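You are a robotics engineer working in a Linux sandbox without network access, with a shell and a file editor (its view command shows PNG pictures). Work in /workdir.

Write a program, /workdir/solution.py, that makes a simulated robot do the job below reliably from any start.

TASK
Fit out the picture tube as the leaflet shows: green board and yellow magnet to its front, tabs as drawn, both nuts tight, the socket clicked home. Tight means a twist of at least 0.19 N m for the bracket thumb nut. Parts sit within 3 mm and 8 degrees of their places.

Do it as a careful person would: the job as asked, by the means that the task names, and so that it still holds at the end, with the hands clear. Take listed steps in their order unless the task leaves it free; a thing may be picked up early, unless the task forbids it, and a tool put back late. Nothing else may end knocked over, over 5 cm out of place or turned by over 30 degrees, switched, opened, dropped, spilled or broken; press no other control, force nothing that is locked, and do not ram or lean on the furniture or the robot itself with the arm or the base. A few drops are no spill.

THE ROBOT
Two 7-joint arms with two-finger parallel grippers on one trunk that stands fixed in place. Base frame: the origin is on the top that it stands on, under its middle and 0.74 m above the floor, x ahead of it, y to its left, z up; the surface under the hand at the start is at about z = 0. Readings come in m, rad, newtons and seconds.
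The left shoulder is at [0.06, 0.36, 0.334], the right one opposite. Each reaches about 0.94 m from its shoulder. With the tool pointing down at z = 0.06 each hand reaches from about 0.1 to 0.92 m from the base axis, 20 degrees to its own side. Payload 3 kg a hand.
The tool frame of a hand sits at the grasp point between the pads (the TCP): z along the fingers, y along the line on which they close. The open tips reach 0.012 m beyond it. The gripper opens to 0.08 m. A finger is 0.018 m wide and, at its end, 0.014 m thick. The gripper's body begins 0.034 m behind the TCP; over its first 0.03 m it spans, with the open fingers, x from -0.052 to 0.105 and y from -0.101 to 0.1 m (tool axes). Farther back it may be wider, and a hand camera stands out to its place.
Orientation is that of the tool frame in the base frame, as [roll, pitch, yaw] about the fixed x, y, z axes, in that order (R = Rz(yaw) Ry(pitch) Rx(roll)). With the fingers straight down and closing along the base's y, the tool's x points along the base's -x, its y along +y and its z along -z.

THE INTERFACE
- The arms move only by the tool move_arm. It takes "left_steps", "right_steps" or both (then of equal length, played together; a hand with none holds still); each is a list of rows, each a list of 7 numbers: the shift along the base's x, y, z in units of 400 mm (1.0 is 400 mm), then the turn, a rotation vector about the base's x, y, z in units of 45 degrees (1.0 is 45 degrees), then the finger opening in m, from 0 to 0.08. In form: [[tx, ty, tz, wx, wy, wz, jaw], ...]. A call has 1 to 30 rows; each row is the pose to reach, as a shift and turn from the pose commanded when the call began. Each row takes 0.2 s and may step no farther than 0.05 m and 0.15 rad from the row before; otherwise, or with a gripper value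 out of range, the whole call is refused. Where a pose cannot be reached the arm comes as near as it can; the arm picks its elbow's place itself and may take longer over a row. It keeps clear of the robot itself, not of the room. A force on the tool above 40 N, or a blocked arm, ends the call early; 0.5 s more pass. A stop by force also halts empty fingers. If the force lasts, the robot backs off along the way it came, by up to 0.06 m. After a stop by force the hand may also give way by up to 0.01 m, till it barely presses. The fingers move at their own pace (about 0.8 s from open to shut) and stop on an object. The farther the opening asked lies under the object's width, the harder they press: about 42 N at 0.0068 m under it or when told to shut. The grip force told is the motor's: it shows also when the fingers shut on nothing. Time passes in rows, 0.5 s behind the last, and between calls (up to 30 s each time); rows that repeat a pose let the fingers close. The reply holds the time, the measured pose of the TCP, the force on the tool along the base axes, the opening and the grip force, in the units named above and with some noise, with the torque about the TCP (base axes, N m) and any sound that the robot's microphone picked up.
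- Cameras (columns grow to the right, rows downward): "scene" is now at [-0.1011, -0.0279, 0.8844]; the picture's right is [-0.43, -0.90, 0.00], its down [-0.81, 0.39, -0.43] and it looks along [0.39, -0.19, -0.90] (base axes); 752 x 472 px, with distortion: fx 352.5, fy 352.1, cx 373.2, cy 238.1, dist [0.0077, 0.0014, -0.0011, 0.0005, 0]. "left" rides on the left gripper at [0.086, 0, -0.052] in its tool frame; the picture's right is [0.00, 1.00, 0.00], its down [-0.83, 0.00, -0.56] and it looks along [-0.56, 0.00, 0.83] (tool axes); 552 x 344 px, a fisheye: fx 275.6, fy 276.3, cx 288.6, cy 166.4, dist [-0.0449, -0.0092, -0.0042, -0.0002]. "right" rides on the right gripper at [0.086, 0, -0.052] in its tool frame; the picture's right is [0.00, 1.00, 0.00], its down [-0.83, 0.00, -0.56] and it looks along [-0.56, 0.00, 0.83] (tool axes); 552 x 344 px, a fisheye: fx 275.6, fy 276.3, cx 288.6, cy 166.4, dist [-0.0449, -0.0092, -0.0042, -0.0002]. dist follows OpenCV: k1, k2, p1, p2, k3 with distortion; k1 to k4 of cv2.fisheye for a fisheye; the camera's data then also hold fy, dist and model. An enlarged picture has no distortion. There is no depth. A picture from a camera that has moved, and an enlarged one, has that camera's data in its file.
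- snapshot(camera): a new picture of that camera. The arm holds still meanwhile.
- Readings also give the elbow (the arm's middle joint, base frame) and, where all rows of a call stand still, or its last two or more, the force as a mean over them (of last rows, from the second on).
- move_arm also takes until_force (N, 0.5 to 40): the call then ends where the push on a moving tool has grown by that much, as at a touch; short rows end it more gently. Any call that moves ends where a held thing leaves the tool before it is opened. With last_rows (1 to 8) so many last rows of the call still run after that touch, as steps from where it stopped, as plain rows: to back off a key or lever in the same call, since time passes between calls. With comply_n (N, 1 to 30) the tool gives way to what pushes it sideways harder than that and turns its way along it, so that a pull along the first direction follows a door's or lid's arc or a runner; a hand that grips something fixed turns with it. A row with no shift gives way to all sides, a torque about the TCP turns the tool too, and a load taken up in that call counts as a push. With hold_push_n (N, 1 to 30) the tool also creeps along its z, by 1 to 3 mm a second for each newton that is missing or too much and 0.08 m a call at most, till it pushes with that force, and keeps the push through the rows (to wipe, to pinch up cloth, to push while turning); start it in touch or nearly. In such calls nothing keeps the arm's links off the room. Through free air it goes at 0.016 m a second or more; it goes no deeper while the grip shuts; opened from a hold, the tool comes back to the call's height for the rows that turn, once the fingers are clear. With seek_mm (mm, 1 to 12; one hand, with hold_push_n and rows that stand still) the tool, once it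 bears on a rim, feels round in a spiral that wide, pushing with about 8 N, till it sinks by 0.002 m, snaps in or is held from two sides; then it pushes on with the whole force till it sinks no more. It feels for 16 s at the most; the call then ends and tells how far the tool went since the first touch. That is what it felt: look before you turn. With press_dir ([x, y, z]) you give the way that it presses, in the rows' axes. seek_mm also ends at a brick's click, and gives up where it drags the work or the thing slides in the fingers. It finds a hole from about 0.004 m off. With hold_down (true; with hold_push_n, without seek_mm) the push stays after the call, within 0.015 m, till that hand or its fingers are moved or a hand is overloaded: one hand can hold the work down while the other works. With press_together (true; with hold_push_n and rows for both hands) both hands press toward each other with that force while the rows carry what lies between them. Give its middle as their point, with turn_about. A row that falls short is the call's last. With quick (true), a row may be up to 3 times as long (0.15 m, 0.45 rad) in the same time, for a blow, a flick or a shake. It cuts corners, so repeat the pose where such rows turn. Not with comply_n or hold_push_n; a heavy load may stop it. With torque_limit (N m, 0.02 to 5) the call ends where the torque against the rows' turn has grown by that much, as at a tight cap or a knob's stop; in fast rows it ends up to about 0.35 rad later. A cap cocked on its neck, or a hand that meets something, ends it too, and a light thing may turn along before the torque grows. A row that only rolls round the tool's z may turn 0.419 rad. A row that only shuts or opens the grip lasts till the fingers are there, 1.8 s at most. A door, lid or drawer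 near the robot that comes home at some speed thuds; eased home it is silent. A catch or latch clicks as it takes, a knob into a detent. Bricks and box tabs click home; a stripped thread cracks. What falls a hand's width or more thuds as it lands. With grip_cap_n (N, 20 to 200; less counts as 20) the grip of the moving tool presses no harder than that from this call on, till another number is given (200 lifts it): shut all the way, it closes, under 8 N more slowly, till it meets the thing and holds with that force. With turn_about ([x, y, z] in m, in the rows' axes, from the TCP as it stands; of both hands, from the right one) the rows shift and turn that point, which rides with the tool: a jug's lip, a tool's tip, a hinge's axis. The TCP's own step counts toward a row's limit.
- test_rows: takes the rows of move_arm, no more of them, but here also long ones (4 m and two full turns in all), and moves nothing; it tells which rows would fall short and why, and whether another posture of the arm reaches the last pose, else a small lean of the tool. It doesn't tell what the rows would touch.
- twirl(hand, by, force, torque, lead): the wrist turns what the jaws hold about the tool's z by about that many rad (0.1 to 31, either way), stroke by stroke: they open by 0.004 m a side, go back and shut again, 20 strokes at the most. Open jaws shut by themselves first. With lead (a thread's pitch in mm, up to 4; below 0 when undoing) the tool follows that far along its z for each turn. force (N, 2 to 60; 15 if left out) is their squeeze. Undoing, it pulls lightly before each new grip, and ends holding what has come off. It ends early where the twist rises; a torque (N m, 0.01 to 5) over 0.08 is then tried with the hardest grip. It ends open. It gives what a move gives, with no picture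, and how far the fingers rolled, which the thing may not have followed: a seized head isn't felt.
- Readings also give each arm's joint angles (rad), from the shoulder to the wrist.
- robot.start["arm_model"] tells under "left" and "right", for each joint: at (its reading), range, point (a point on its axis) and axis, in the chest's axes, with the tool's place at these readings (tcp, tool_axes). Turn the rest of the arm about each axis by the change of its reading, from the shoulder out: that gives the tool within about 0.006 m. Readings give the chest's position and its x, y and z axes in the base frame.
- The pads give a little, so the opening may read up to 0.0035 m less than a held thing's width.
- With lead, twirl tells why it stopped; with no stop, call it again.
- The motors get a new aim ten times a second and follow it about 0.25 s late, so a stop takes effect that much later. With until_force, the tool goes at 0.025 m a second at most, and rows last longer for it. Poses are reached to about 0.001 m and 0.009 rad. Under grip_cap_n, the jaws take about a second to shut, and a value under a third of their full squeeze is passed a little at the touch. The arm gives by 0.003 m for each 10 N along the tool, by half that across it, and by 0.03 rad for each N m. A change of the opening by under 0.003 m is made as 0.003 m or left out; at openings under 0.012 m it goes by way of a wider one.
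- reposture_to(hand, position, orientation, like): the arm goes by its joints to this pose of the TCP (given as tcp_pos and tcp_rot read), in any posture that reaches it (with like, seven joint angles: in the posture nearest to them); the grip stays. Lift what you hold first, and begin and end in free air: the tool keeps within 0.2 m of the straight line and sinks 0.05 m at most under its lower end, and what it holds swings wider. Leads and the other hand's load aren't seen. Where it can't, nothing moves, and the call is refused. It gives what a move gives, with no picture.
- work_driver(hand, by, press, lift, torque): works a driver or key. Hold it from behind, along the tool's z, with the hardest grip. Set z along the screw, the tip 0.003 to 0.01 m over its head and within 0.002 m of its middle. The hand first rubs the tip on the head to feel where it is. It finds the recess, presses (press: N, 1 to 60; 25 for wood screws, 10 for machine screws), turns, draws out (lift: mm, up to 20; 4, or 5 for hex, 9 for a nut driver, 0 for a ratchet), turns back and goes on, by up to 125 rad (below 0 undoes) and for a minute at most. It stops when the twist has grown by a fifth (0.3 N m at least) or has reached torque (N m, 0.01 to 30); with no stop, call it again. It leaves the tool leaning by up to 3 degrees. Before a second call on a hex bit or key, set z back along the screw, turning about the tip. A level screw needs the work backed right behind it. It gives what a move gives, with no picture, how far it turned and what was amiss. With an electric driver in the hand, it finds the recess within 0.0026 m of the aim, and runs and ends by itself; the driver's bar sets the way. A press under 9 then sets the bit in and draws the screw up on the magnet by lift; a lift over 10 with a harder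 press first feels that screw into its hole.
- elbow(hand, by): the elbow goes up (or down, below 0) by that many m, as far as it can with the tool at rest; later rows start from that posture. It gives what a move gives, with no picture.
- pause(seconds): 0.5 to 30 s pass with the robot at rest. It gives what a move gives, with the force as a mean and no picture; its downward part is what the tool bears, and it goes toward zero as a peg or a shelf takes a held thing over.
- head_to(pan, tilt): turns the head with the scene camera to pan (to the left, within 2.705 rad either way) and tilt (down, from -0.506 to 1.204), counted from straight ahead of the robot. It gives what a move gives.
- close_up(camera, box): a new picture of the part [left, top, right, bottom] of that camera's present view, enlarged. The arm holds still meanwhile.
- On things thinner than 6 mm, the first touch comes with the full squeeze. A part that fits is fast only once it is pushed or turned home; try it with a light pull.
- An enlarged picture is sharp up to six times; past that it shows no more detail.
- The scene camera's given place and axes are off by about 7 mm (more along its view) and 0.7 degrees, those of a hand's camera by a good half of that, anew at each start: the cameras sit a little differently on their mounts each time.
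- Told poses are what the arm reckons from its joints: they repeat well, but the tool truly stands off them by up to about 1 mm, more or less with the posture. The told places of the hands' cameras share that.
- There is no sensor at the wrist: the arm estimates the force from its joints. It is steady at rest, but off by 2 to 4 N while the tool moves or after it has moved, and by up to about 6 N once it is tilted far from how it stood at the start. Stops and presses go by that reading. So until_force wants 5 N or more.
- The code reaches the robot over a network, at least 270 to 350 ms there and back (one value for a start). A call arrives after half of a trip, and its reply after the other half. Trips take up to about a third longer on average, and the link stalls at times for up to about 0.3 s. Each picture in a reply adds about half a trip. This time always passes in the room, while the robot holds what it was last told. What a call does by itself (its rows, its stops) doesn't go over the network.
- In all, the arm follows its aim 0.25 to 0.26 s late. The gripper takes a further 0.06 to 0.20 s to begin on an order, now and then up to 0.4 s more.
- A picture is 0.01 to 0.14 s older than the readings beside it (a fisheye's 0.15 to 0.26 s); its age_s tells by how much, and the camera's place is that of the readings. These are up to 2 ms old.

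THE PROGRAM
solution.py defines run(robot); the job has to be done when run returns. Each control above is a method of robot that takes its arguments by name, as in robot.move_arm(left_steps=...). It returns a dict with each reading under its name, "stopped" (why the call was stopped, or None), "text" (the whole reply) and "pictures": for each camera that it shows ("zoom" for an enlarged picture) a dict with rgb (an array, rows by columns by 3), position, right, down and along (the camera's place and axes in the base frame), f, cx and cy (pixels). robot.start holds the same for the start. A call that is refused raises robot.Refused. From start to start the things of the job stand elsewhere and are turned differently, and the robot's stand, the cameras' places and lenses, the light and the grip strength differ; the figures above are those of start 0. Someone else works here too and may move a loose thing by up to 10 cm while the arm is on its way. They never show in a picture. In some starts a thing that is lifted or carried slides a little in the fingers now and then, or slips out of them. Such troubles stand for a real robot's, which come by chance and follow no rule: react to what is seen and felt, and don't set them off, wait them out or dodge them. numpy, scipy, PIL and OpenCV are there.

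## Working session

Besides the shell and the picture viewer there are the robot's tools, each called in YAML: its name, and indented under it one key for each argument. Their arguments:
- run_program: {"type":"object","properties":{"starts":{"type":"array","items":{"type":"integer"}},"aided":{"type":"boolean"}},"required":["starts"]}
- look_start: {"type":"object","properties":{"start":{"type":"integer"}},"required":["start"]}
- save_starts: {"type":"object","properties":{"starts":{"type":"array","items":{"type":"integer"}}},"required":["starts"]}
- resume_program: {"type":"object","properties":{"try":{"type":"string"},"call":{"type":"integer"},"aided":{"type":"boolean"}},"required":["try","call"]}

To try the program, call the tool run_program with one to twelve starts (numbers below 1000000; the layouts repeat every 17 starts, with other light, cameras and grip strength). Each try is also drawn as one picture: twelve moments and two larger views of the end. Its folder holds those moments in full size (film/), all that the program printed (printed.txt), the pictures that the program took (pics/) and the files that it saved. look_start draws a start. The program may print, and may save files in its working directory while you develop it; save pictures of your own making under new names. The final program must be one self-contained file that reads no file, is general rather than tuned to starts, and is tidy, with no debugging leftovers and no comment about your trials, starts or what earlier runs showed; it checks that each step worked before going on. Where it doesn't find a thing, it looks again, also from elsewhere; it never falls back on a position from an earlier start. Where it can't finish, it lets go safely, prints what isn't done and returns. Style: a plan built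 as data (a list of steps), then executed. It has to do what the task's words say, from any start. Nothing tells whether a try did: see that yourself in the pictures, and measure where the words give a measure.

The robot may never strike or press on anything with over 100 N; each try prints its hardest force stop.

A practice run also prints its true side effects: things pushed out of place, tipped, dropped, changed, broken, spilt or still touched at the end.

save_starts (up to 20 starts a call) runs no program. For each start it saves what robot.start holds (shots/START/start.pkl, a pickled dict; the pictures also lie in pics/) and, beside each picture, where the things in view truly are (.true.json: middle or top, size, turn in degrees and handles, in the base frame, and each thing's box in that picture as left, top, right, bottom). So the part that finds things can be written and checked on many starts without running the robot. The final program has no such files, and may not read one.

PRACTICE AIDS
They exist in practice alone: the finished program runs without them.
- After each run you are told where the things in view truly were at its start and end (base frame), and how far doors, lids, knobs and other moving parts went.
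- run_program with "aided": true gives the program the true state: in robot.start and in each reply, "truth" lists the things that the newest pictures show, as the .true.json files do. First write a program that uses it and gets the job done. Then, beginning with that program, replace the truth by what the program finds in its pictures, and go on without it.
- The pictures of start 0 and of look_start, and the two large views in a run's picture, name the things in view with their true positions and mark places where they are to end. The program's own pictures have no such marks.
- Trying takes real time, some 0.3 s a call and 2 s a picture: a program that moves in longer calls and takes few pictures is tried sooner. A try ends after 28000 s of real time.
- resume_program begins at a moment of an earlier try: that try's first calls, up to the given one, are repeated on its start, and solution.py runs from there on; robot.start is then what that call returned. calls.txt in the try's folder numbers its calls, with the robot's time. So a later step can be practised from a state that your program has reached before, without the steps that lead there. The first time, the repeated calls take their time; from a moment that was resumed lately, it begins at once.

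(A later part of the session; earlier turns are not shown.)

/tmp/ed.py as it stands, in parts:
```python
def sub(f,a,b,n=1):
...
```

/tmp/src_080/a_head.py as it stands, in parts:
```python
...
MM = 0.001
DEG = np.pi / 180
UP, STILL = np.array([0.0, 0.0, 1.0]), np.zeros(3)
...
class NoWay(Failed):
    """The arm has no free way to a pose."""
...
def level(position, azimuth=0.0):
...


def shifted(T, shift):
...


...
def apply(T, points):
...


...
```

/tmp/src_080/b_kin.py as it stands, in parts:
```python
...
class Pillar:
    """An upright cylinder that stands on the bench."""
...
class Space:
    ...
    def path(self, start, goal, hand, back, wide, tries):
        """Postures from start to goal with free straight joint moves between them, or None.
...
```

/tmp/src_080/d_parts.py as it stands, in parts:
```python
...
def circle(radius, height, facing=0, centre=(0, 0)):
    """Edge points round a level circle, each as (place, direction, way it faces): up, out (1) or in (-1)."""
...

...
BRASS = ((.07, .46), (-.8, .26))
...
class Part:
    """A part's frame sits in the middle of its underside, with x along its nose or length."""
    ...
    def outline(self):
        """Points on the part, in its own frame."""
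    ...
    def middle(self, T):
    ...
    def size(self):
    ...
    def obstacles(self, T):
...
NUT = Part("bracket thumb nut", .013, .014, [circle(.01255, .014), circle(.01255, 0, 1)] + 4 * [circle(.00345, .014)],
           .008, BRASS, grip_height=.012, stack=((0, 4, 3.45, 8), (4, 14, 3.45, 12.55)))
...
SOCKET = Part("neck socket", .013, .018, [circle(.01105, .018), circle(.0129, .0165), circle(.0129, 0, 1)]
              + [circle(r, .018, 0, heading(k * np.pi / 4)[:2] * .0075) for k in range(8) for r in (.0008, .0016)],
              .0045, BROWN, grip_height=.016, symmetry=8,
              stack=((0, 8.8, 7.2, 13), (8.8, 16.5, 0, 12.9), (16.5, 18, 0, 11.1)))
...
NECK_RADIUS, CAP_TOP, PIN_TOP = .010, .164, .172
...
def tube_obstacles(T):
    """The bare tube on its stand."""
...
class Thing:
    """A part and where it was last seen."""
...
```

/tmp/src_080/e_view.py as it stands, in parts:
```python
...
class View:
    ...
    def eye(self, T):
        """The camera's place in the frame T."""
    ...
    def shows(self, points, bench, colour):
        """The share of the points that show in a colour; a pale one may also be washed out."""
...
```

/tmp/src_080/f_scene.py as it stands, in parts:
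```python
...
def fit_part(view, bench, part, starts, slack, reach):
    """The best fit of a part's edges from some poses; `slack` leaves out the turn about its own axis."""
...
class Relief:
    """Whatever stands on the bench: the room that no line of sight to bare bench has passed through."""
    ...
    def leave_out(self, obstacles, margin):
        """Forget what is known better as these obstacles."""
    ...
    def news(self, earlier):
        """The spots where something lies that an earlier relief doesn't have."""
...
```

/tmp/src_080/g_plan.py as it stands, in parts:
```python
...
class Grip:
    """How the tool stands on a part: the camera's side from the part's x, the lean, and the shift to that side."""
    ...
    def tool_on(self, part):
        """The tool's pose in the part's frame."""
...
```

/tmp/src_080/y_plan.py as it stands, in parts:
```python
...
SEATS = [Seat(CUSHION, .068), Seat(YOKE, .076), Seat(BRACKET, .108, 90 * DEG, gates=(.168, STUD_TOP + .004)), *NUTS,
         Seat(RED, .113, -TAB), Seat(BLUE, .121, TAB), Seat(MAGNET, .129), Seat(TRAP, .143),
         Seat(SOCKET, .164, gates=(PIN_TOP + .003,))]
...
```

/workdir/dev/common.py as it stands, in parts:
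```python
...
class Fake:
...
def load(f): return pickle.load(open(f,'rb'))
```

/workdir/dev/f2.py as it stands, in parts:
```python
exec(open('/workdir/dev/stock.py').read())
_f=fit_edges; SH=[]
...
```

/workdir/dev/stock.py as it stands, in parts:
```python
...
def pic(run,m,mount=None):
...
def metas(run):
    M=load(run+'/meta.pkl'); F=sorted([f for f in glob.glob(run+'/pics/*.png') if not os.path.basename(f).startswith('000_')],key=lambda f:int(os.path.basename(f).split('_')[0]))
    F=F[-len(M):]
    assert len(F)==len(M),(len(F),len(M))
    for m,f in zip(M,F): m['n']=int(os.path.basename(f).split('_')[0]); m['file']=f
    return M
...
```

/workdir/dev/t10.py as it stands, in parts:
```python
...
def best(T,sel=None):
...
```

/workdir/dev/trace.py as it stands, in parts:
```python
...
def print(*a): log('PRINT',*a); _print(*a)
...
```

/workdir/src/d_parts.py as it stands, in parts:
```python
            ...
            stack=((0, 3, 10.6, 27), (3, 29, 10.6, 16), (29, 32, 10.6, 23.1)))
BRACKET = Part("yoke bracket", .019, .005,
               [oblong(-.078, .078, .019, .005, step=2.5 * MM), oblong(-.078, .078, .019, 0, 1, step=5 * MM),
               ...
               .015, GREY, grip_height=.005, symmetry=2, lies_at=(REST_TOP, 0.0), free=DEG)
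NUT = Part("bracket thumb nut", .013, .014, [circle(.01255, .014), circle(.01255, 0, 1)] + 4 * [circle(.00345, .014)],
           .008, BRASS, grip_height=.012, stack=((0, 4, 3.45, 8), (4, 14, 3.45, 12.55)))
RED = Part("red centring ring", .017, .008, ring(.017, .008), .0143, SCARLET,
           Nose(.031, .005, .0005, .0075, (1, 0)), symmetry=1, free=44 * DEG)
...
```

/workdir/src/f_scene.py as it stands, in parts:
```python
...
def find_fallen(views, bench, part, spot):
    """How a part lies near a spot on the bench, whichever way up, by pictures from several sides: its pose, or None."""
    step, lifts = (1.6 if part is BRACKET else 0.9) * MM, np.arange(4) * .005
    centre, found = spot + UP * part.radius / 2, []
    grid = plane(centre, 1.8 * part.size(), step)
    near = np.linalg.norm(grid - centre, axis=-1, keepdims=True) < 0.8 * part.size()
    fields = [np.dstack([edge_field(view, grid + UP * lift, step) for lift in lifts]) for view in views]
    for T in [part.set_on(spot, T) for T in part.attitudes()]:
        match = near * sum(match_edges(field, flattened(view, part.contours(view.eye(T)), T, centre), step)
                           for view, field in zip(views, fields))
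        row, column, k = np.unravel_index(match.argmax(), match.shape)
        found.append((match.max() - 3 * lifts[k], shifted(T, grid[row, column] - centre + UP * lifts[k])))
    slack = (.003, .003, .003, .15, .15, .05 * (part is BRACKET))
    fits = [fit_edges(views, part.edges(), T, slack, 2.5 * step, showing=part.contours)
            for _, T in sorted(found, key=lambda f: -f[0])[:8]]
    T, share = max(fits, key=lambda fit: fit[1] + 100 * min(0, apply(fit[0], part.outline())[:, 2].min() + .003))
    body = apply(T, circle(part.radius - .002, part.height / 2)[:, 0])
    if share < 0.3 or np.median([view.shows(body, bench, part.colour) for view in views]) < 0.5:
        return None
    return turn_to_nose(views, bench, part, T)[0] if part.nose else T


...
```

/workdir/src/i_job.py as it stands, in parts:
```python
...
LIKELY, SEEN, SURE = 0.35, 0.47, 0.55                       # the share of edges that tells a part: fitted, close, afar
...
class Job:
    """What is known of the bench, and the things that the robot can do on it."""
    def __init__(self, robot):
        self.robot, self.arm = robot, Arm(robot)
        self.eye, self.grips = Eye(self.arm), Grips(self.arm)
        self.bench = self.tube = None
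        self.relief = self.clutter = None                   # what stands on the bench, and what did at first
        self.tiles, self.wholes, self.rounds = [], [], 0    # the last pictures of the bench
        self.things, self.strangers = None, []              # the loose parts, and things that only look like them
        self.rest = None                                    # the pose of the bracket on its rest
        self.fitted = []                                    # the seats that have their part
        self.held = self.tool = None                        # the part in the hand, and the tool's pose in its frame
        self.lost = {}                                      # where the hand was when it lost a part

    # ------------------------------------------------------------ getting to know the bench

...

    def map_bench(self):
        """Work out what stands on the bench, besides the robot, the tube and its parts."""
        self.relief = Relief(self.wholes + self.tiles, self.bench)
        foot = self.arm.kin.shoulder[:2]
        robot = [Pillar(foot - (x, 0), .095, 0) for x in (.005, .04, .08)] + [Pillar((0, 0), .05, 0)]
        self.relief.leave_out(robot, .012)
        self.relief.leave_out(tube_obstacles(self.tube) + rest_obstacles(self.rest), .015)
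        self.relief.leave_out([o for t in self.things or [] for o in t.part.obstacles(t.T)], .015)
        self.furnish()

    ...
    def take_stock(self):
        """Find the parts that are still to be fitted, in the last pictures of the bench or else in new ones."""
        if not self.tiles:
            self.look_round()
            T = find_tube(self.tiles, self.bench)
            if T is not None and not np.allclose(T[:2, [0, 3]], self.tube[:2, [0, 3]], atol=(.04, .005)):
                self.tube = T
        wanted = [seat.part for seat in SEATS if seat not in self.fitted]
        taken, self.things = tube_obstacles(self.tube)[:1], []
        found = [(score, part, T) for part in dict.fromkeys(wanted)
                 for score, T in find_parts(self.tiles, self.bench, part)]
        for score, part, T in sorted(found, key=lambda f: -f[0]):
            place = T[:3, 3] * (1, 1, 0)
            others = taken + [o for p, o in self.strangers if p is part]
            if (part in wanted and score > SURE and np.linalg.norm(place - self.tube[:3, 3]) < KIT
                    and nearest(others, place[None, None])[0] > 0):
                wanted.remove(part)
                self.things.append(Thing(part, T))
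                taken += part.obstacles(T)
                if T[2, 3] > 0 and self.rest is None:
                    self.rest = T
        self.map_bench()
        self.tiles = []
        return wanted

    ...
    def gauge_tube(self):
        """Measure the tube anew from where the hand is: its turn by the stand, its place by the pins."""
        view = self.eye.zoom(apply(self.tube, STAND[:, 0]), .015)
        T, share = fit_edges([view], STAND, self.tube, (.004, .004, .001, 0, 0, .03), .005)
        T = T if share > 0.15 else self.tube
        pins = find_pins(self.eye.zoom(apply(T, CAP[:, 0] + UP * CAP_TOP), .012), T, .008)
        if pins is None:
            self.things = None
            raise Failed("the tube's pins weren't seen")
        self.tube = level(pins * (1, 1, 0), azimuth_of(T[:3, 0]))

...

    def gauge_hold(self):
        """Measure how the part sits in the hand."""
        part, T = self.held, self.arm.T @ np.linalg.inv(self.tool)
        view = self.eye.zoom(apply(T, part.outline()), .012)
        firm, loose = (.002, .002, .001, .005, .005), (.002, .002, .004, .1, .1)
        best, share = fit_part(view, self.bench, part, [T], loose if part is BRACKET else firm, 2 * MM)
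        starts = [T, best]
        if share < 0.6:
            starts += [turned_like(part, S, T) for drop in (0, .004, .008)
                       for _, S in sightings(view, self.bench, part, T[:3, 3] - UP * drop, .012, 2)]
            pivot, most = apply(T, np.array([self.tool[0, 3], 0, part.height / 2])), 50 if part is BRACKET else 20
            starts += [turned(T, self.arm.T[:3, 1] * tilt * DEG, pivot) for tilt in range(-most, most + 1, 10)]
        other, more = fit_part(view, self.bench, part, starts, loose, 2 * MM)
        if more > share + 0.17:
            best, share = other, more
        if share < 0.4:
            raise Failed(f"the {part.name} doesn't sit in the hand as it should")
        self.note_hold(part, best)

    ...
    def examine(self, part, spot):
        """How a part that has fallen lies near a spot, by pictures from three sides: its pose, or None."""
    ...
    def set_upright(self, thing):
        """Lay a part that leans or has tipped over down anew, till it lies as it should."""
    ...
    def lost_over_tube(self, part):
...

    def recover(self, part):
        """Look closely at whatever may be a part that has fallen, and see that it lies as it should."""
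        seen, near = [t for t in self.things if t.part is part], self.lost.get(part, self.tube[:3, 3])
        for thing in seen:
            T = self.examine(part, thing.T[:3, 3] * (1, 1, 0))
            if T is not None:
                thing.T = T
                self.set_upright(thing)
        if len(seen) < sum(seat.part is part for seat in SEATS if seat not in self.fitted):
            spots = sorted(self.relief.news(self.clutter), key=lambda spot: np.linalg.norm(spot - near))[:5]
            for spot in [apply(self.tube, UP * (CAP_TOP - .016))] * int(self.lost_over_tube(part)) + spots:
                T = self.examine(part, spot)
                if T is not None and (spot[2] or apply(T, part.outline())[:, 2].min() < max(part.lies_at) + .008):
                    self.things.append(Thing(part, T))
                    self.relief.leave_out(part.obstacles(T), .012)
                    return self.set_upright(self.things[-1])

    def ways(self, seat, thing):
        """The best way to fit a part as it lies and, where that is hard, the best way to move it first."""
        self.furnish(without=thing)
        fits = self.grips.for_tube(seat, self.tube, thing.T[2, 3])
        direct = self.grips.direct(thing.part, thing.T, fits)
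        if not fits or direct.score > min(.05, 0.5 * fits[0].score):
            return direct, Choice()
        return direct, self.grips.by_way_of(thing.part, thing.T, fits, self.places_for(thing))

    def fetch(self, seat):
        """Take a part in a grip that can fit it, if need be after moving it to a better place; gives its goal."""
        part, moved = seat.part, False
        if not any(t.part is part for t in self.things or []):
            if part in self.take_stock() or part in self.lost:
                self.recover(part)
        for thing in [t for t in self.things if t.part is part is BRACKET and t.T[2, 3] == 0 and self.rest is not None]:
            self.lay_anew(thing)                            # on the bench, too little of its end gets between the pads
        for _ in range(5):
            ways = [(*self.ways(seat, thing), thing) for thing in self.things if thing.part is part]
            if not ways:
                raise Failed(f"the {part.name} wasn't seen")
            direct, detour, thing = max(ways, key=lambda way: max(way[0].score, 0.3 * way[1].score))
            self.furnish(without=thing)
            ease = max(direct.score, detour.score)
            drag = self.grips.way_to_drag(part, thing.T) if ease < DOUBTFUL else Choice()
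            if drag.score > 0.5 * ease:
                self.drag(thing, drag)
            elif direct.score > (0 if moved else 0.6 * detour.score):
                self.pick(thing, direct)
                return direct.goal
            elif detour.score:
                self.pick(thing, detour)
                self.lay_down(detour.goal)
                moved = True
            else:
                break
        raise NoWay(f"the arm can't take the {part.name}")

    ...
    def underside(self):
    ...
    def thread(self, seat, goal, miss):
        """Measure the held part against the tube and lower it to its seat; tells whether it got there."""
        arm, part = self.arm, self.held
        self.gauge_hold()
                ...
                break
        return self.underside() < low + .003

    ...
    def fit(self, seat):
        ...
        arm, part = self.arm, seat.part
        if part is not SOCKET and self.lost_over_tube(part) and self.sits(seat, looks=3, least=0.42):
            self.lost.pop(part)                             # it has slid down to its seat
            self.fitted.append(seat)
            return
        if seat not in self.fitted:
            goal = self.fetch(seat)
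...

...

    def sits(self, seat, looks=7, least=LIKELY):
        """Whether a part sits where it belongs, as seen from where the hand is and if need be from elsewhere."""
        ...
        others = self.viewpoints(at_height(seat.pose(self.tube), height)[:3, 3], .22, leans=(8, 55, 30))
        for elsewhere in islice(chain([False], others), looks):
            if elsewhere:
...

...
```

View /workdir/pics/a.png

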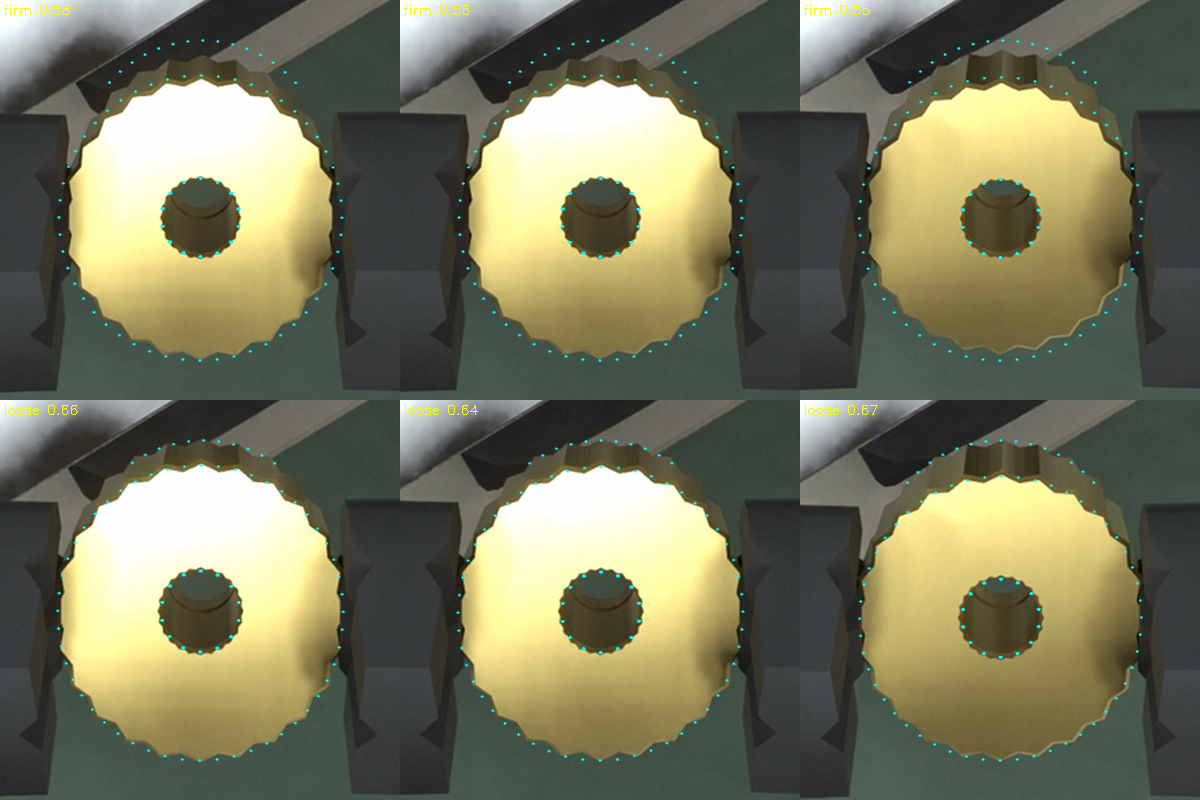

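```bash
cd /workdir; cat > /tmp/h1.py <<'E'
exec(open('/workdir/dev/stock.py').read())
k=int(sys.argv[1]); out=[]
runs=sorted(glob.glob('/workdir/runs/06[24]_*')+glob.glob('/workdir/runs/081_*'))
for run in runs[k::2]:
    if not os.path.exists(run+'/meta.pkl'): continue
    for m in metas(run):
        if m['who']!='gauge_hold' or m['held']=='yoke bracket': continue
        part=PARTS[m['held']]; v=pic(run,m); T=m['T']@np.linalg.inv(m['tool'])
        ts=[t for t in m['truth'].values() if t['name']==part.name]
        if not ts: continue
        t=min(ts,key=lambda t:np.linalg.norm(np.subtract(t['centre'],T[:3,3])))
        firm, loose = (.002, .002, .001, .005, .005), (.002, .002, .004, .1, .1)
        F=fit_part(v,m['bench'],part,[T],firm,2*MM)
        ray=part.middle(F[0])-v.T[:3,3]; ray/=-ray[2]
        Z=[fit_part(v,m['bench'],part,[shifted(F[0],ray*d)],firm,2*MM) for d in (-.003,.003,.006,.009)]
        L=fit_part(v,m['bench'],part,[T,F[0]],loose,2*MM)
        out.append((run[-13:],m['n'],part.name,t,T,F,Z,L))
pickle.dump(out,open('/tmp/holds%d.pkl'%k,'wb'))
E
time (OMP_NUM_THREADS=1 python3 /tmp/h1.py 0 & OMP_NUM_THREADS=1 python3 /tmp/h1.py 1; wait)
cat > /tmp/h2.py <<'E'
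exec(open('/workdir/dev/stock.py').read())
D=load('/tmp/holds0.pkl')+load('/tmp/holds1.pkl')
for name,part in PARTS.items():
    R=[]
    for run,n,nm,t,T,F,Z,L in D:
        if nm!=name: continue
        z=t['centre'][2]-part.height/2; b=max(Z,key=lambda f:f[1])
        R.append(((F[0][2,3]-z)*1000,F[1],(L[0][2,3]-z)*1000,L[1]-F[1],(b[0][2,3]-z)*1000,b[1]-F[1],(L[0]-F[0])[2,3]*1000))
        r=R[-1]
        if abs(r[0])>3.5 or r[5]>.05 or r[3]>.08: print('    ',run,n,'firm err %.1f sh %.2f | loose err %.1f +%.2f | ray err %.1f +%.2f'%r[:6],'tilt',t['tilt'])
    if R:
        R=np.array(R); print(name,len(R),'firm err',np.percentile(R[:,0],[0,50,100]).round(1),'share',np.percentile(R[:,1],[0,10,50]).round(2),'loose err',np.percentile(R[:,2],[0,10,50,90,100]).round(1),'gain',np.percentile(R[:,3],[50,100]).round(2),'ray gain',np.percentile(R[:,5],[50,90,100]).round(2))
E
OMP_NUM_THREADS=1 python3 /tmp/h2.py
```

```text
     s/062_start39 81 firm err -0.3 sh 0.70 | loose err -1.5 +0.10 | ray err -0.1 +-0.01 tilt 0
     s/062_start41 67 firm err -1.2 sh 0.73 | loose err -2.3 +0.09 | ray err -1.8 +-0.01 tilt 0
     s/062_start43 136 firm err -1.0 sh 0.74 | loose err -2.1 +0.12 | ray err -0.5 +-0.01 tilt 1
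     s/062_start48 63 firm err -1.6 sh 0.74 | loose err -2.6 +0.12 | ray err -1.2 +-0.01 tilt 1
     064_start1009 84 firm err -0.5 sh 0.68 | loose err -2.3 +0.14 | ray err -2.5 +-0.02 tilt 0
     064_start1014 66 firm err -1.3 sh 0.61 | loose err -2.9 +0.14 | ray err -2.4 +-0.01 tilt 1
     064_start1016 100 firm err -1.6 sh 0.73 | loose err -2.6 +0.13 | ray err -0.8 +-0.02 tilt 0
     s/064_start36 143 firm err -1.0 sh 0.60 | loose err -3.7 +0.17 | ray err -3.0 +-0.04 tilt 1
     s/064_start42 63 firm err -0.8 sh 0.73 | loose err -2.0 +0.10 | ray err -1.6 +-0.01 tilt 0
     081_start3004 71 firm err -1.2 sh 0.70 | loose err -2.5 +0.11 | ray err -2.4 +-0.00 tilt 0
     s/062_start36 92 firm err -0.5 sh 0.76 | loose err -1.3 +0.09 | ray err -0.9 +0.01 tilt 0
     s/062_start38 137 firm err -1.0 sh 0.62 | loose err -2.2 +0.10 | ray err -2.1 +-0.01 tilt 1
     s/062_start42 61 firm err -1.1 sh 0.74 | loose err -2.1 +0.10 | ray err -1.8 +-0.01 tilt 0
     064_start1003 71 firm err -1.5 sh 0.61 | loose err -3.5 +0.19 | ray err -3.3 +0.01 tilt 0
     064_start1015 62 firm err -0.9 sh 0.71 | loose err -1.9 +0.11 | ray err -1.7 +0.00 tilt 0
     064_start1017 64 firm err -1.7 sh 0.64 | loose err -3.8 +0.20 | ray err -3.7 +0.04 tilt 0
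     s/064_start38 69 firm err -1.0 sh 0.58 | loose err -2.1 +0.11 | ray err -0.6 +-0.01 tilt 0
     s/064_start47 163 firm err -1.1 sh 0.58 | loose err -2.9 +0.14 | ray err -0.7 +-0.03 tilt 0
     081_start3007 70 firm err -1.2 sh 0.73 | loose err -2.8 +0.11 | ray err -0.6 +-0.05 tilt 0
rubber cushion ring 28 firm err [-1.7 -1.  -0.3] share [0.58 0.6  0.73] loose err [-3.8 -3.1 -2.1 -1.3  0.6] gain [0.1 0.2] ray gain [-0.01  0.01  0.04]
     s/062_start47 254 firm err -0.4 sh 0.74 | loose err -0.4 +0.07 | ray err -0.3 +0.07 tilt 0
deflection yoke 26 firm err [-0.7  0.2  0.8] share [0.72 0.76 0.85] loose err [-0.7 -0.3  0.3  0.7  0.9] gain [0.01 0.07] ray gain [0.01 0.04 0.07]
     s/062_start39 254 firm err -0.6 sh 0.58 | loose err -1.7 +0.10 | ray err -2.2 +0.01 tilt 0
     s/062_start48 133 firm err -0.3 sh 0.66 | loose err -2.0 +0.10 | ray err 1.6 +-0.04 tilt 0
     064_start1009 203 firm err 0.1 sh 0.63 | loose err -0.4 +0.01 | ray err -2.0 +0.07 tilt 0
     064_start1009 229 firm err -0.6 sh 0.63 | loose err -1.8 +0.11 | ray err 1.5 +0.00 tilt 0
     064_start1014 214 firm err -0.8 sh 0.56 | loose err -1.9 +0.13 | ray err 1.6 +0.02 tilt 0
     064_start1016 196 firm err 0.0 sh 0.58 | loose err -0.8 +0.17 | ray err 1.8 +0.05 tilt 0
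     081_start3004 257 firm err 1.2 sh 0.64 | loose err -1.5 +0.09 | ray err -1.1 +0.00 tilt 1
     s/062_start50 155 firm err -0.3 sh 0.66 | loose err -1.6 +0.09 | ray err 1.6 +-0.04 tilt 0
     064_start1003 275 firm err -0.3 sh 0.54 | loose err -1.6 +0.18 | ray err 1.9 +0.08 tilt 0
     064_start1013 161 firm err 0.2 sh 0.58 | loose err -1.2 +0.12 | ray err 2.4 +0.03 tilt 0
     s/064_start47 238 firm err 0.3 sh 0.64 | loose err 0.6 +0.02 | ray err 3.9 +0.06 tilt 0
     s/064_start47 260 firm err 1.9 sh 0.57 | loose err -2.3 +0.14 | ray err -1.1 +0.06 tilt 0
     081_start3007 181 firm err -0.1 sh 0.65 | loose err -1.7 +0.09 | ray err 2.1 +-0.05 tilt 0
bracket thumb nut 47 firm err [-1.  -0.1  1.9] share [0.54 0.58 0.66] loose err [-3.  -2.2 -1.2 -0.1  0.6] gain [0.02 0.18] ray gain [-0.03  0.04  0.08]
     s/062_start39 463 firm err 0.3 sh 0.68 | loose err 0.1 +0.09 | ray err 0.5 +0.07 tilt 1
     s/064_start36 522 firm err 0.4 sh 0.60 | loose err 0.3 +0.15 | ray err 1.1 +0.11 tilt 1
     s/064_start38 460 firm err -0.2 sh 0.55 | loose err -0.4 +0.07 | ray err 0.0 +0.06 tilt 0
     081_start3007 372 firm err 0.0 sh 0.73 | loose err 0.2 +0.03 | ray err 0.7 +0.06 tilt 0
red centring ring 22 firm err [-0.5  0.2  1. ] share [0.55 0.6  0.71] loose err [-0.6 -0.4  0.1  0.7  0.9] gain [0.03 0.15] ray gain [0.02 0.06 0.11]
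     s/062_start39 500 firm err 1.1 sh 0.58 | loose err 0.7 +0.26 | ray err 2.0 +0.00 tilt 8
     064_start1001 424 firm err 0.9 sh 0.60 | loose err 0.5 +0.10 | ray err 1.6 +0.03 tilt 3
     s/064_start42 547 firm err 0.1 sh 0.63 | loose err 0.1 +0.07 | ray err 0.2 +0.07 tilt 0
     s/062_start50 413 firm err -0.0 sh 0.77 | loose err 0.0 +0.08 | ray err 0.2 +0.07 tilt 0
     064_start1017 393 firm err 2.1 sh 0.54 | loose err 1.0 +0.17 | ray err 3.4 +-0.00 tilt 7
     s/064_start47 467 firm err 0.5 sh 0.63 | loose err 0.4 +0.08 | ray err 0.7 +0.08 tilt 0
     081_start3007 393 firm err 1.1 sh 0.66 | loose err 0.6 +0.13 | ray err 1.5 +0.08 tilt 4
blue centring ring 22 firm err [-0.2  0.5  2.1] share [0.54 0.61 0.76] loose err [-0.3 -0.   0.4  0.9  1. ] gain [0.01 0.26] ray gain [0.   0.07 0.08]
focus magnet 22 firm err [-0.7  0.4  1. ] share [0.7  0.72 0.8 ] loose err [-1.1 -0.3  0.5  0.9  1.1] gain [0.   0.02] ray gain [0.01 0.01 0.03]
     s/062_start39 559 firm err 1.3 sh 0.33 | loose err 0.3 +0.16 | ray err -0.2 +0.28 tilt 0
     s/064_start47 582 firm err -0.1 sh 0.73 | loose err -0.2 +0.10 | ray err 0.1 +0.10 tilt 0
ion trap 22 firm err [-0.8  0.2  1.3] share [0.33 0.75 0.81] loose err [-0.9 -0.4  0.2  0.7  0.8] gain [0.01 0.16] ray gain [0.01 0.04 0.28]
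     s/062_start47 731 firm err -0.4 sh 0.29 | loose err -0.2 +0.50 | ray err -0.5 +0.48 tilt 0
neck socket 24 firm err [-0.6  0.2  1.3] share [0.28 0.75 0.83] loose err [-0.5 -0.1  0.3  0.7  1. ] gain [0.  0.5] ray gain [-0.    0.01  0.48]
real	0m28.993s
user	0m50.283s
sys	0m0.862s
```

```bash
cd /workdir; cat > /tmp/h3.py <<'E'
exec(open('/workdir/dev/stock.py').read())
import re
NEW=replace(NUT,rims=[circle(.01255, .014), circle(.01255, .004, 1)] + 4 * [circle(.00345, .014)])
firm, loose = (.002, .002, .001, .005, .005), (.002, .002, .004, .1, .1)
runs=sorted(glob.glob('/workdir/runs/06[24]_*')+glob.glob('/workdir/runs/081_*'))
H=[];S=[];B=[]
for run in runs:
    if not os.path.exists(run+'/meta.pkl'): continue
    for m in metas(run):
        ts=[t for t in m['truth'].values() if t['name']==NUT.name]
        if m['who']=='gauge_hold' and m['held']==NUT.name:
            v=pic(run,m); T=m['T']@np.linalg.inv(m['tool']); t=min(ts,key=lambda t:np.linalg.norm(np.subtract(t['centre'],T[:3,3]))); z=t['centre'][2]-.007; r=[]
            for p in (NUT,NEW):
                F=fit_part(v,m['bench'],p,[T],firm,2*MM); L=fit_part(v,m['bench'],p,[T,F[0]],loose,2*MM)
                r+=[(F[0][2,3]-z)*1000,F[1],(L[0][2,3]-z)*1000,L[1]-F[1],np.degrees(np.arccos(L[0][2,2])),(L[0]-F[0])[2,3]*1000]
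            H.append(r+[0]); H[-1][-1]=np.linalg.norm((F[0]-fit_part(v,m['bench'],NUT,[T],firm,2*MM)[0])[:2,3])*1000
        if m['who']=='sight' and m['fitted']==5 and m['T'][2,3]<.14 and len(S)<150 and m['n']%2:
            v=pic(run,m); t=min(ts,key=lambda t:np.linalg.norm(np.subtract(t['centre'],m['T'][:3,3]))); z=t['centre'][2]-.007
            if z>.1135: continue
            P=[level((*m['T'][:2,3],zz)) for zz in np.linspace(.113,.12,5)]; r=[]
            for p in (NUT,NEW):
                F=fit_part(v,m['bench'],p,P,(.001,.001,.003,0,0),2*MM); r+=[(F[0][2,3]-z)*1000,F[1]]
            S.append(r)
H=np.array(H); S=np.array(S)
print('hold: firm err, share, loose err, gain, tilt, dz | new ... | lateral change'); print(np.percentile(H,[0,10,50,90,100],axis=0).round(2))
print('sight: err share | new',len(S)); print(np.percentile(S,[0,10,50,90,100],axis=0).round(2))
run='/workdir/runs/080_start3004'; bench,tube,mount=load('/tmp/c3004.pkl'); on=Job(Fake(0)).eye.on_tool
for n in (236,243,251):
    v=pic(run,dict(n=n),mount); A=v.told@np.linalg.inv(on); T=A@np.linalg.inv(Grip(0,35*DEG).tool_on(NUT))
    F=fit_part(v,bench,NEW,[T],firm,2*MM); L=fit_part(v,bench,NEW,[T,F[0]],loose,2*MM)
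    print(n,'%.2f %.2f'%(F[1],L[1]),(L[0]-T)[:3,3]*1000,np.degrees(np.arccos(L[0][2,2])))
E
OMP_NUM_THREADS=1 python3 /tmp/h3.py
```

```text
hold: firm err, share, loose err, gain, tilt, dz | new ... | lateral change
[[-0.98  0.54 -3.04 -0.02  0.23 -4.25 -1.11  0.61 -1.66 -0.04  0.27 -2.57  0.  ]
 [-0.69  0.58 -2.18  0.    0.77 -1.92 -0.75  0.66 -1.38 -0.01  0.54 -0.74  0.01]
 [-0.14  0.66 -1.15  0.02  2.21 -0.8  -0.21  0.73 -0.53  0.01  1.1  -0.23  0.1 ]
 [ 0.31  0.72 -0.1   0.11  3.9   0.07  0.32  0.78  0.45  0.02  2.    0.28  0.29]
 [ 1.93  0.82  0.62  0.18  4.44  0.34  1.64  0.82  0.83  0.1   3.97  0.57  0.59]]
sight: err share | new 45
[[-1.01  0.61 -0.64  0.7 ]
 [-0.57  0.64 -0.44  0.71]
 [ 0.06  0.68 -0.03  0.74]
 [ 0.64  0.71  0.31  0.78]
 [ 1.34  0.73  0.84  0.79]]
236 0.57 0.64 [ 0.184 -0.12  -4.335] 1.3474248322254414
243 0.59 0.65 [-0.005  0.014 -4.213] 0.6424038306114144
251 0.63 0.69 [-0.776  0.22  -4.124] 3.1885059793310506
```

```bash
cd /workdir; python3 - <<'E'
exec(open('/tmp/ed.py').read())
sub('d_parts','''NUT = Part("bracket thumb nut", .013, .014, [circle(.01255, .014), circle(.01255, 0, 1)] + 4 * [circle(.00345, .014)],
           .008, BRASS,''','''NUT = Part("bracket thumb nut", .013, .014,
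           [circle(.01255, .014), circle(.01255, .004, 1)] + 4 * [circle(.00345, .014)],
           .008, BRASS,''')
sub('i_job','''        if more > share + 0.17:
''','''        if more > share + (0.03 if best[2, 3] - other[2, 3] > .0025 else 0.17):    # it tends to slide down
''')
sub('i_job','''        return self.underside() < low + .003''','''        return self.underside() < low + (.005 if part is NUT else .003)''')
# the robot's own feet
sub('i_job','''        self.relief = Relief(self.wholes + self.tiles, self.bench)
        foot = self.arm.kin.shoulder[:2]
        robot = [Pillar(foot - (x, 0), .095, 0) for x in (.005, .04, .08)] + [Pillar((0, 0), .05, 0)]
        self.relief.leave_out(robot, .012)
''','''        self.relief = Relief(self.wholes + self.tiles, self.bench)
        self.relief.leave_out(self.footprint(), .012)
''')
sub('i_job','''    def map_bench(self):''','''    def footprint(self):
        """Where the robot itself stands on the bench."""
        foot = self.arm.kin.shoulder[:2]
        return [Pillar(foot - (x, 0), .095, .01) for x in (.005, .04, .08)] + [Pillar((0, 0), .05, .01)]

    def map_bench(self):''')
sub('i_job','''tube_obstacles(self.tube)[:1], []''','''tube_obstacles(self.tube)[:1] + self.footprint(), []''')
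s=open('src/i_job.py').read()
a=s.index('    def recover(self, part):'); b=s.index('    def ways(self, seat, thing):')
s=s[:a]+'''    def recover(self, part):
        """Look closely at whatever may be a part that has fallen, and see that it lies as it should."""
        seen, near = [t for t in self.things if t.part is part], self.lost.get(part, self.tube[:3, 3])
        spots = [t.T[:3, 3] * (1, 1, 0) for t in seen]
        if self.lost_over_tube(part):
            spots.append(apply(self.tube, UP * (CAP_TOP if part is SOCKET else CAP_TOP - .016)))
        spots += sorted(self.relief.news(self.clutter), key=lambda spot: np.linalg.norm(spot - near))[:5]
        wanted, found = sum(seat.part is part for seat in SEATS if seat not in self.fitted), []
        for spot in spots:
            if len(found) < wanted and all(np.linalg.norm(t.T[:3, 3] - spot) > 2 * part.size() for t in found):
                T = self.examine(part, spot)
                if T is not None:
                    found.append(Thing(part, T))
                    self.relief.leave_out(part.obstacles(T), .012)
        if found:
            self.things = [t for t in self.things if t not in seen] + found
        for thing in found:
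            self.set_upright(thing)

    def search(self, seat):
        """Look round for a seat's part; where it was lost or is hard to find, also on the tube and from close by."""
        part, missing = seat.part, self.take_stock()
        self.searched.append(seat)
        if part is not SOCKET and self.lost_over_tube(part) and self.sits(seat, range(1, 4), least=0.42):
            self.lost.pop(part)                             # it has slid down to its seat
            self.fitted.append(seat)
        elif part in missing or part in self.lost or self.searched.count(seat) > 1:
            self.recover(part)

'''+s[b:]
open('src/i_job.py','w').write(s)
sub('i_job','''        if not any(t.part is part for t in self.things or []):
            if part in self.take_stock() or part in self.lost:
                self.recover(part)
''','')
sub('i_job','''        raise NoWay(f"the arm can't take the {part.name}")''','''        self.things = None
        raise NoWay(f"the arm can't take the {part.name}")''')
sub('i_job','''        if part is not SOCKET and self.lost_over_tube(part) and self.sits(seat, looks=3, least=0.42):
            self.lost.pop(part)                             # it has slid down to its seat
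            self.fitted.append(seat)
            return
''','''        if seat not in self.fitted and not any(t.part is part for t in self.things or []):
            self.search(seat)
''')
sub('i_job','''        self.lost = {}                                      # where the hand was when it lost a part
''','''        self.lost = {}                                      # where the hand was when it lost a part
        self.searched = []                                  # the seats whose part had to be looked for
''')
sub('i_job','''    def sits(self, seat, looks=7, least=LIKELY):''','''    def sits(self, seat, looks=range(7), least=LIKELY):''')
sub('i_job','''        for elsewhere in islice(chain([False], others), looks):''','''        for elsewhere in islice(chain([False], others), looks.start, looks.stop):''')
sub('f_scene','''    if share < 0.3 or np.median([view.shows(body, bench, part.colour) for view in views]) < 0.5:
''','''    floats = apply(T, part.outline())[:, 2].min() > (CAP_TOP if spot[2] else max(part.lies_at)) + .01
    if share < 0.3 or floats or np.median([view.shows(body, bench, part.colour) for view in views]) < 0.5:
''')
E
sed -n '/    def fit(self/,/def sight_nut/p' src/i_job.py; grep -n "class Pillar" -A22 src/b_kin.py; grep -n "^def nearest" -A12 src/b_kin.py; grep -n "    def path" -B30 -A45 src/b_kin.py
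```

```text
    def fit(self, seat):
        """Fetch a part, put it on the tube, and see that it sits as it should."""
        arm, part = self.arm, seat.part
        if seat not in self.fitted and not any(t.part is part for t in self.things or []):
            self.search(seat)
        if seat not in self.fitted:
            goal = self.fetch(seat)
            self.furnish()
            arm.reach(self.grips.way_in(seat, goal, self.tool, self.tube))
            for miss in [(0, 0), (0, 0), (.7, 0), (-.7, 0), (0, .7), (0, -.7)]:
                self.check_hold()
                if self.thread(seat, goal, np.array(miss) * MM):
                    break
                arm.nudge(UP * (CARRY + .002 - self.underside()))
                arm.glide(beside(part, goal, self.tool, self.tube) @ self.tool)
            else:
                raise Failed(f"the {part.name} doesn't go on")
            if part is SOCKET:
                self.click_home()
            rise = CARRY + .01 - self.underside()
            self.release()
            self.fitted.append(seat)
            arm.nudge(UP * rise)
        if not self.sits(seat):
            raise Failed(f"the {part.name} doesn't sit as it should")

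    def sight(self, part, poses, least=LIKELY):
        """Where a picture shows a part on the tube, near one of `poses`: its pose, or None."""
        view = self.eye.zoom(apply(poses[0], part.outline()), .012)
        T, share = fit_part(view, self.bench, part, poses, (.001, .001, .003, 0, 0), 2 * MM)
        return T if share > least else None

    def sits(self, seat, looks=range(7), least=LIKELY):
        """Whether a part sits where it belongs, as seen from where the hand is and if need be from elsewhere."""
        height = THREAD_START if seat.part is NUT else seat.height
        self.furnish()
        others = self.viewpoints(at_height(seat.pose(self.tube), height)[:3, 3], .22, leans=(8, 55, 30))
        for elsewhere in islice(chain([False], others), looks.start, looks.stop):
            if elsewhere:
                with suppress(Failed):                      # the part may hide the pins
                    self.gauge_tube()
            goal = at_height(seat.pose(self.tube), height)
            T = self.sight(seat.part, [goal], least)
            if T is not None and abs(T[2, 3] - height) < .003 and abs(turn_between(goal, T)[2]) < 6 * DEG:
                return True
        return False

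    def sight_nut(self, seat):
129:class Pillar:
130-    """An upright cylinder that stands on the bench."""
131-
132-    def __init__(self, centre, radius, top):
133-        self.centre, self.radius, self.top = np.array(centre[:2], float), radius, top
134-
135-    def distance(self, p):
136-        aside = np.hypot(p[..., 0] - self.centre[0], p[..., 1] - self.centre[1]) - self.radius
137-        return past_corner(aside, p[..., 2] - self.top)
138-
139-    def corners(self):
140-        """Points round its top and, where it is slender, also farther down."""
141-        drops = (0, .015, .03) if self.top > 8 * self.radius else (0,)
142-        return np.array([heading(k * np.pi / 3) * self.radius + (*self.centre, self.top - drop)
143-                         for k in range(6) for drop in drops])
144-
145-
146-class Block:
147-    """A level box that stands on the bench."""
148-
149-    def __init__(self, centre, azimuth, half, top):
150-        self.centre, self.half, self.top = np.array(centre[:2], float), half, top
151-        self.cos, self.sin, self.radius = np.cos(azimuth), np.sin(azimuth), np.hypot(*half)
163:def nearest(obstacles, points, radii=0.0, within=0.06):
164-    """For each row of points, the least gap to the obstacles, up to `within`."""
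165-    gap = np.full(len(points), within)
166-    flat, reach = points.reshape(-1, 3), within + np.max(radii)
167-    low, high = flat.min(0) - reach, flat.max(0) + reach
168-    for o in obstacles:
169-        if o.top > low[2] and np.all(o.centre + o.radius > low[:2]) and np.all(o.centre - o.radius < high[:2]):
170-            gap = np.minimum(gap, (o.distance(points) - radii).min(1))
171-    return gap
172-
173-
174-class Space:
175-    """Gaps between the right arm and the room or the robot, and paths that keep them."""
192-                         for p in (hand, HAND_BALLS[:, :3]))
193-        near = np.all((self.corners > points.min((0, 1)) - .02) & (self.corners < points.max((0, 1)) + .02), 1)
194-        room = np.min([nearest(self.room, points), from_hand(tools, self.corners[near]).min(1, initial=1),
195-                       points[:, :len(HAND_BODY), 2].min(1) + .003], 0)
196-        own = np.minimum(nearest(self.body, points) + .001, nearest(self.body, balls, HAND_BALLS[:, 3]))
197-        return room, own, points[..., 2].min(1)
198-
199-    def arm_gaps(self, joints, load=()):
200-        """For each posture, the links' least gaps to the room and to the robot with the load in its hand."""
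201-        F = self.kin.frames(joints)
202-        balls = (F[:, BALL_LINK, :3, :3] @ BALLS[:, 1:4, None])[..., 0] + F[:, BALL_LINK][..., :3, 3]
203-        moving, outer, inner = BALL_LINK >= 2, BALL_LINK >= 4, BALL_LINK <= 1
204-        room = np.minimum(nearest(self.room, balls[:, moving], BALL_RADIUS[moving]),
205-                          (balls[:, moving, 2] - BALL_RADIUS[moving]).min(1))
206-        apart = np.linalg.norm(balls[:, outer, None] - balls[:, None, inner], axis=-1)
207-        own = np.minimum(nearest(self.body, balls[:, moving], BALL_RADIUS[moving]),
208-                         (apart - BALL_RADIUS[outer, None] - BALL_RADIUS[inner]).min((1, 2)))
209-        if len(load):
210-            points = load @ F[:, 7, :3, :3].transpose(0, 2, 1) + F[:, 7, None, :3, 3]
211-            apart = np.linalg.norm(points[:, :, None] - balls[:, None, inner], axis=-1)
212-            own = np.minimum(own, (apart - BALL_RADIUS[inner]).min((1, 2)))
213-        near = inner | (BALL_LINK == 4)
214-        return room, np.minimum(own, (from_hand(F[:, 7], balls[:, near]) - BALL_RADIUS[near]).min(1))
215-
216-    def gaps(self, joints, hand):
217-        """Least gaps to the room and to the robot, and the height of the hand's lowest point."""
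218-        room, own, height = self.hand_gaps(self.kin.frames(joints)[:, 7], hand)
219-        load = hand[len(HAND_BODY) + 2 * len(FINGER):]
220-        return (*np.minimum((room, own), self.arm_gaps(joints, load)), height)
221-
222:    def path(self, start, goal, hand, back, wide, tries):
223-        """Postures from start to goal with free straight joint moves between them, or None.
224-
225-        On the way the tool keeps pointing down and stays ahead of x = `back`. The arm strays most in the middle of
226-        a move, so away from the ends the gap to the room has to widen, up to `wide`.
227-        """
228-        ends, tools = np.array(self.gaps([start, goal], hand)), self.kin.frames([start, goal])[:, 7]
229-        ends = ends - 0.2 * abs(ends - [[0], [SELF_GAP], [0]]) - 0.5 * MM
230-        places, need = tools[:, :3, 3], np.minimum((.033, .045), ends[1:].min(1))
231-        lean, back = min(np.cos(55 * DEG), -tools[:, 2, 2].max() - 0.02), min(back, places[:, 0].min() - .02)
232-
233-        def allowed(q):
234-            tools, (room, *others) = self.kin.frames(q)[:, 7], self.gaps(q, hand)
235-            widened = (ends[0] + 0.2 * np.linalg.norm(tools[:, None, :3, 3] - places, axis=-1)).min(1)
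236-            return ((-tools[:, 2, 2] > lean) & (tools[:, 0, 3] > back) & (room > np.minimum(wide, widened))
237-                    & np.all(np.transpose(others) > need, 1))
238-
239-        def free(a, b):
240-            q = np.linspace(a, b, int(abs(b - a).max() / 0.035) + 2)[1:]
241-            return allowed(q[::-5]).all() and allowed(q).all()
242-
243-        if free(start, goal):
244-            return [start, goal]
245-        trees = [[(start, None)], [(goal, None)]]
246-        for k in range(tries):
247-            order = np.argsort([len(tree) * self.random.random() for tree in trees])     # the hemmed-in one first
248-            aim = self.sample(start, goal, k) if k % 8 < 4 else self.sample_by(trees[order[0]], allowed)
249-            tips = {}
250-            for side in order:
251-                tips[side] = grow(trees[side], aim, free)
252-                aim = tips[side][0]
253-            if np.allclose(tips[0][0], tips[1][0]):
254-                return self.shorten(unroll(tips[0])[::-1] + unroll(tips[1])[1:], free)
255-        return None
256-
257-    def sample_by(self, tree, allowed):
258-        """A posture close by those of a search tree, where it hasn't been yet."""
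259-        known = np.array([q for q, _ in tree])
260-        q = known[np.int32(len(known) * np.sqrt(self.random.random(20)))] + self.random.normal(0, 0.2, (20, 7))
261-        q = np.clip(q, self.kin.low + 0.04, self.kin.high - 0.04)
262-        return q[np.argmax(allowed(q) * joint_distance(q[:, None], known).min(1))]
263-
264-    def sample(self, start, goal, k):
265-        """A posture to grow the search toward: mostly one with the tool down, above the way."""
266-        a, b = self.kin.tool(start), self.kin.tool(goal)
267-        t = self.random.choice([0, 1, self.random.random()])
```

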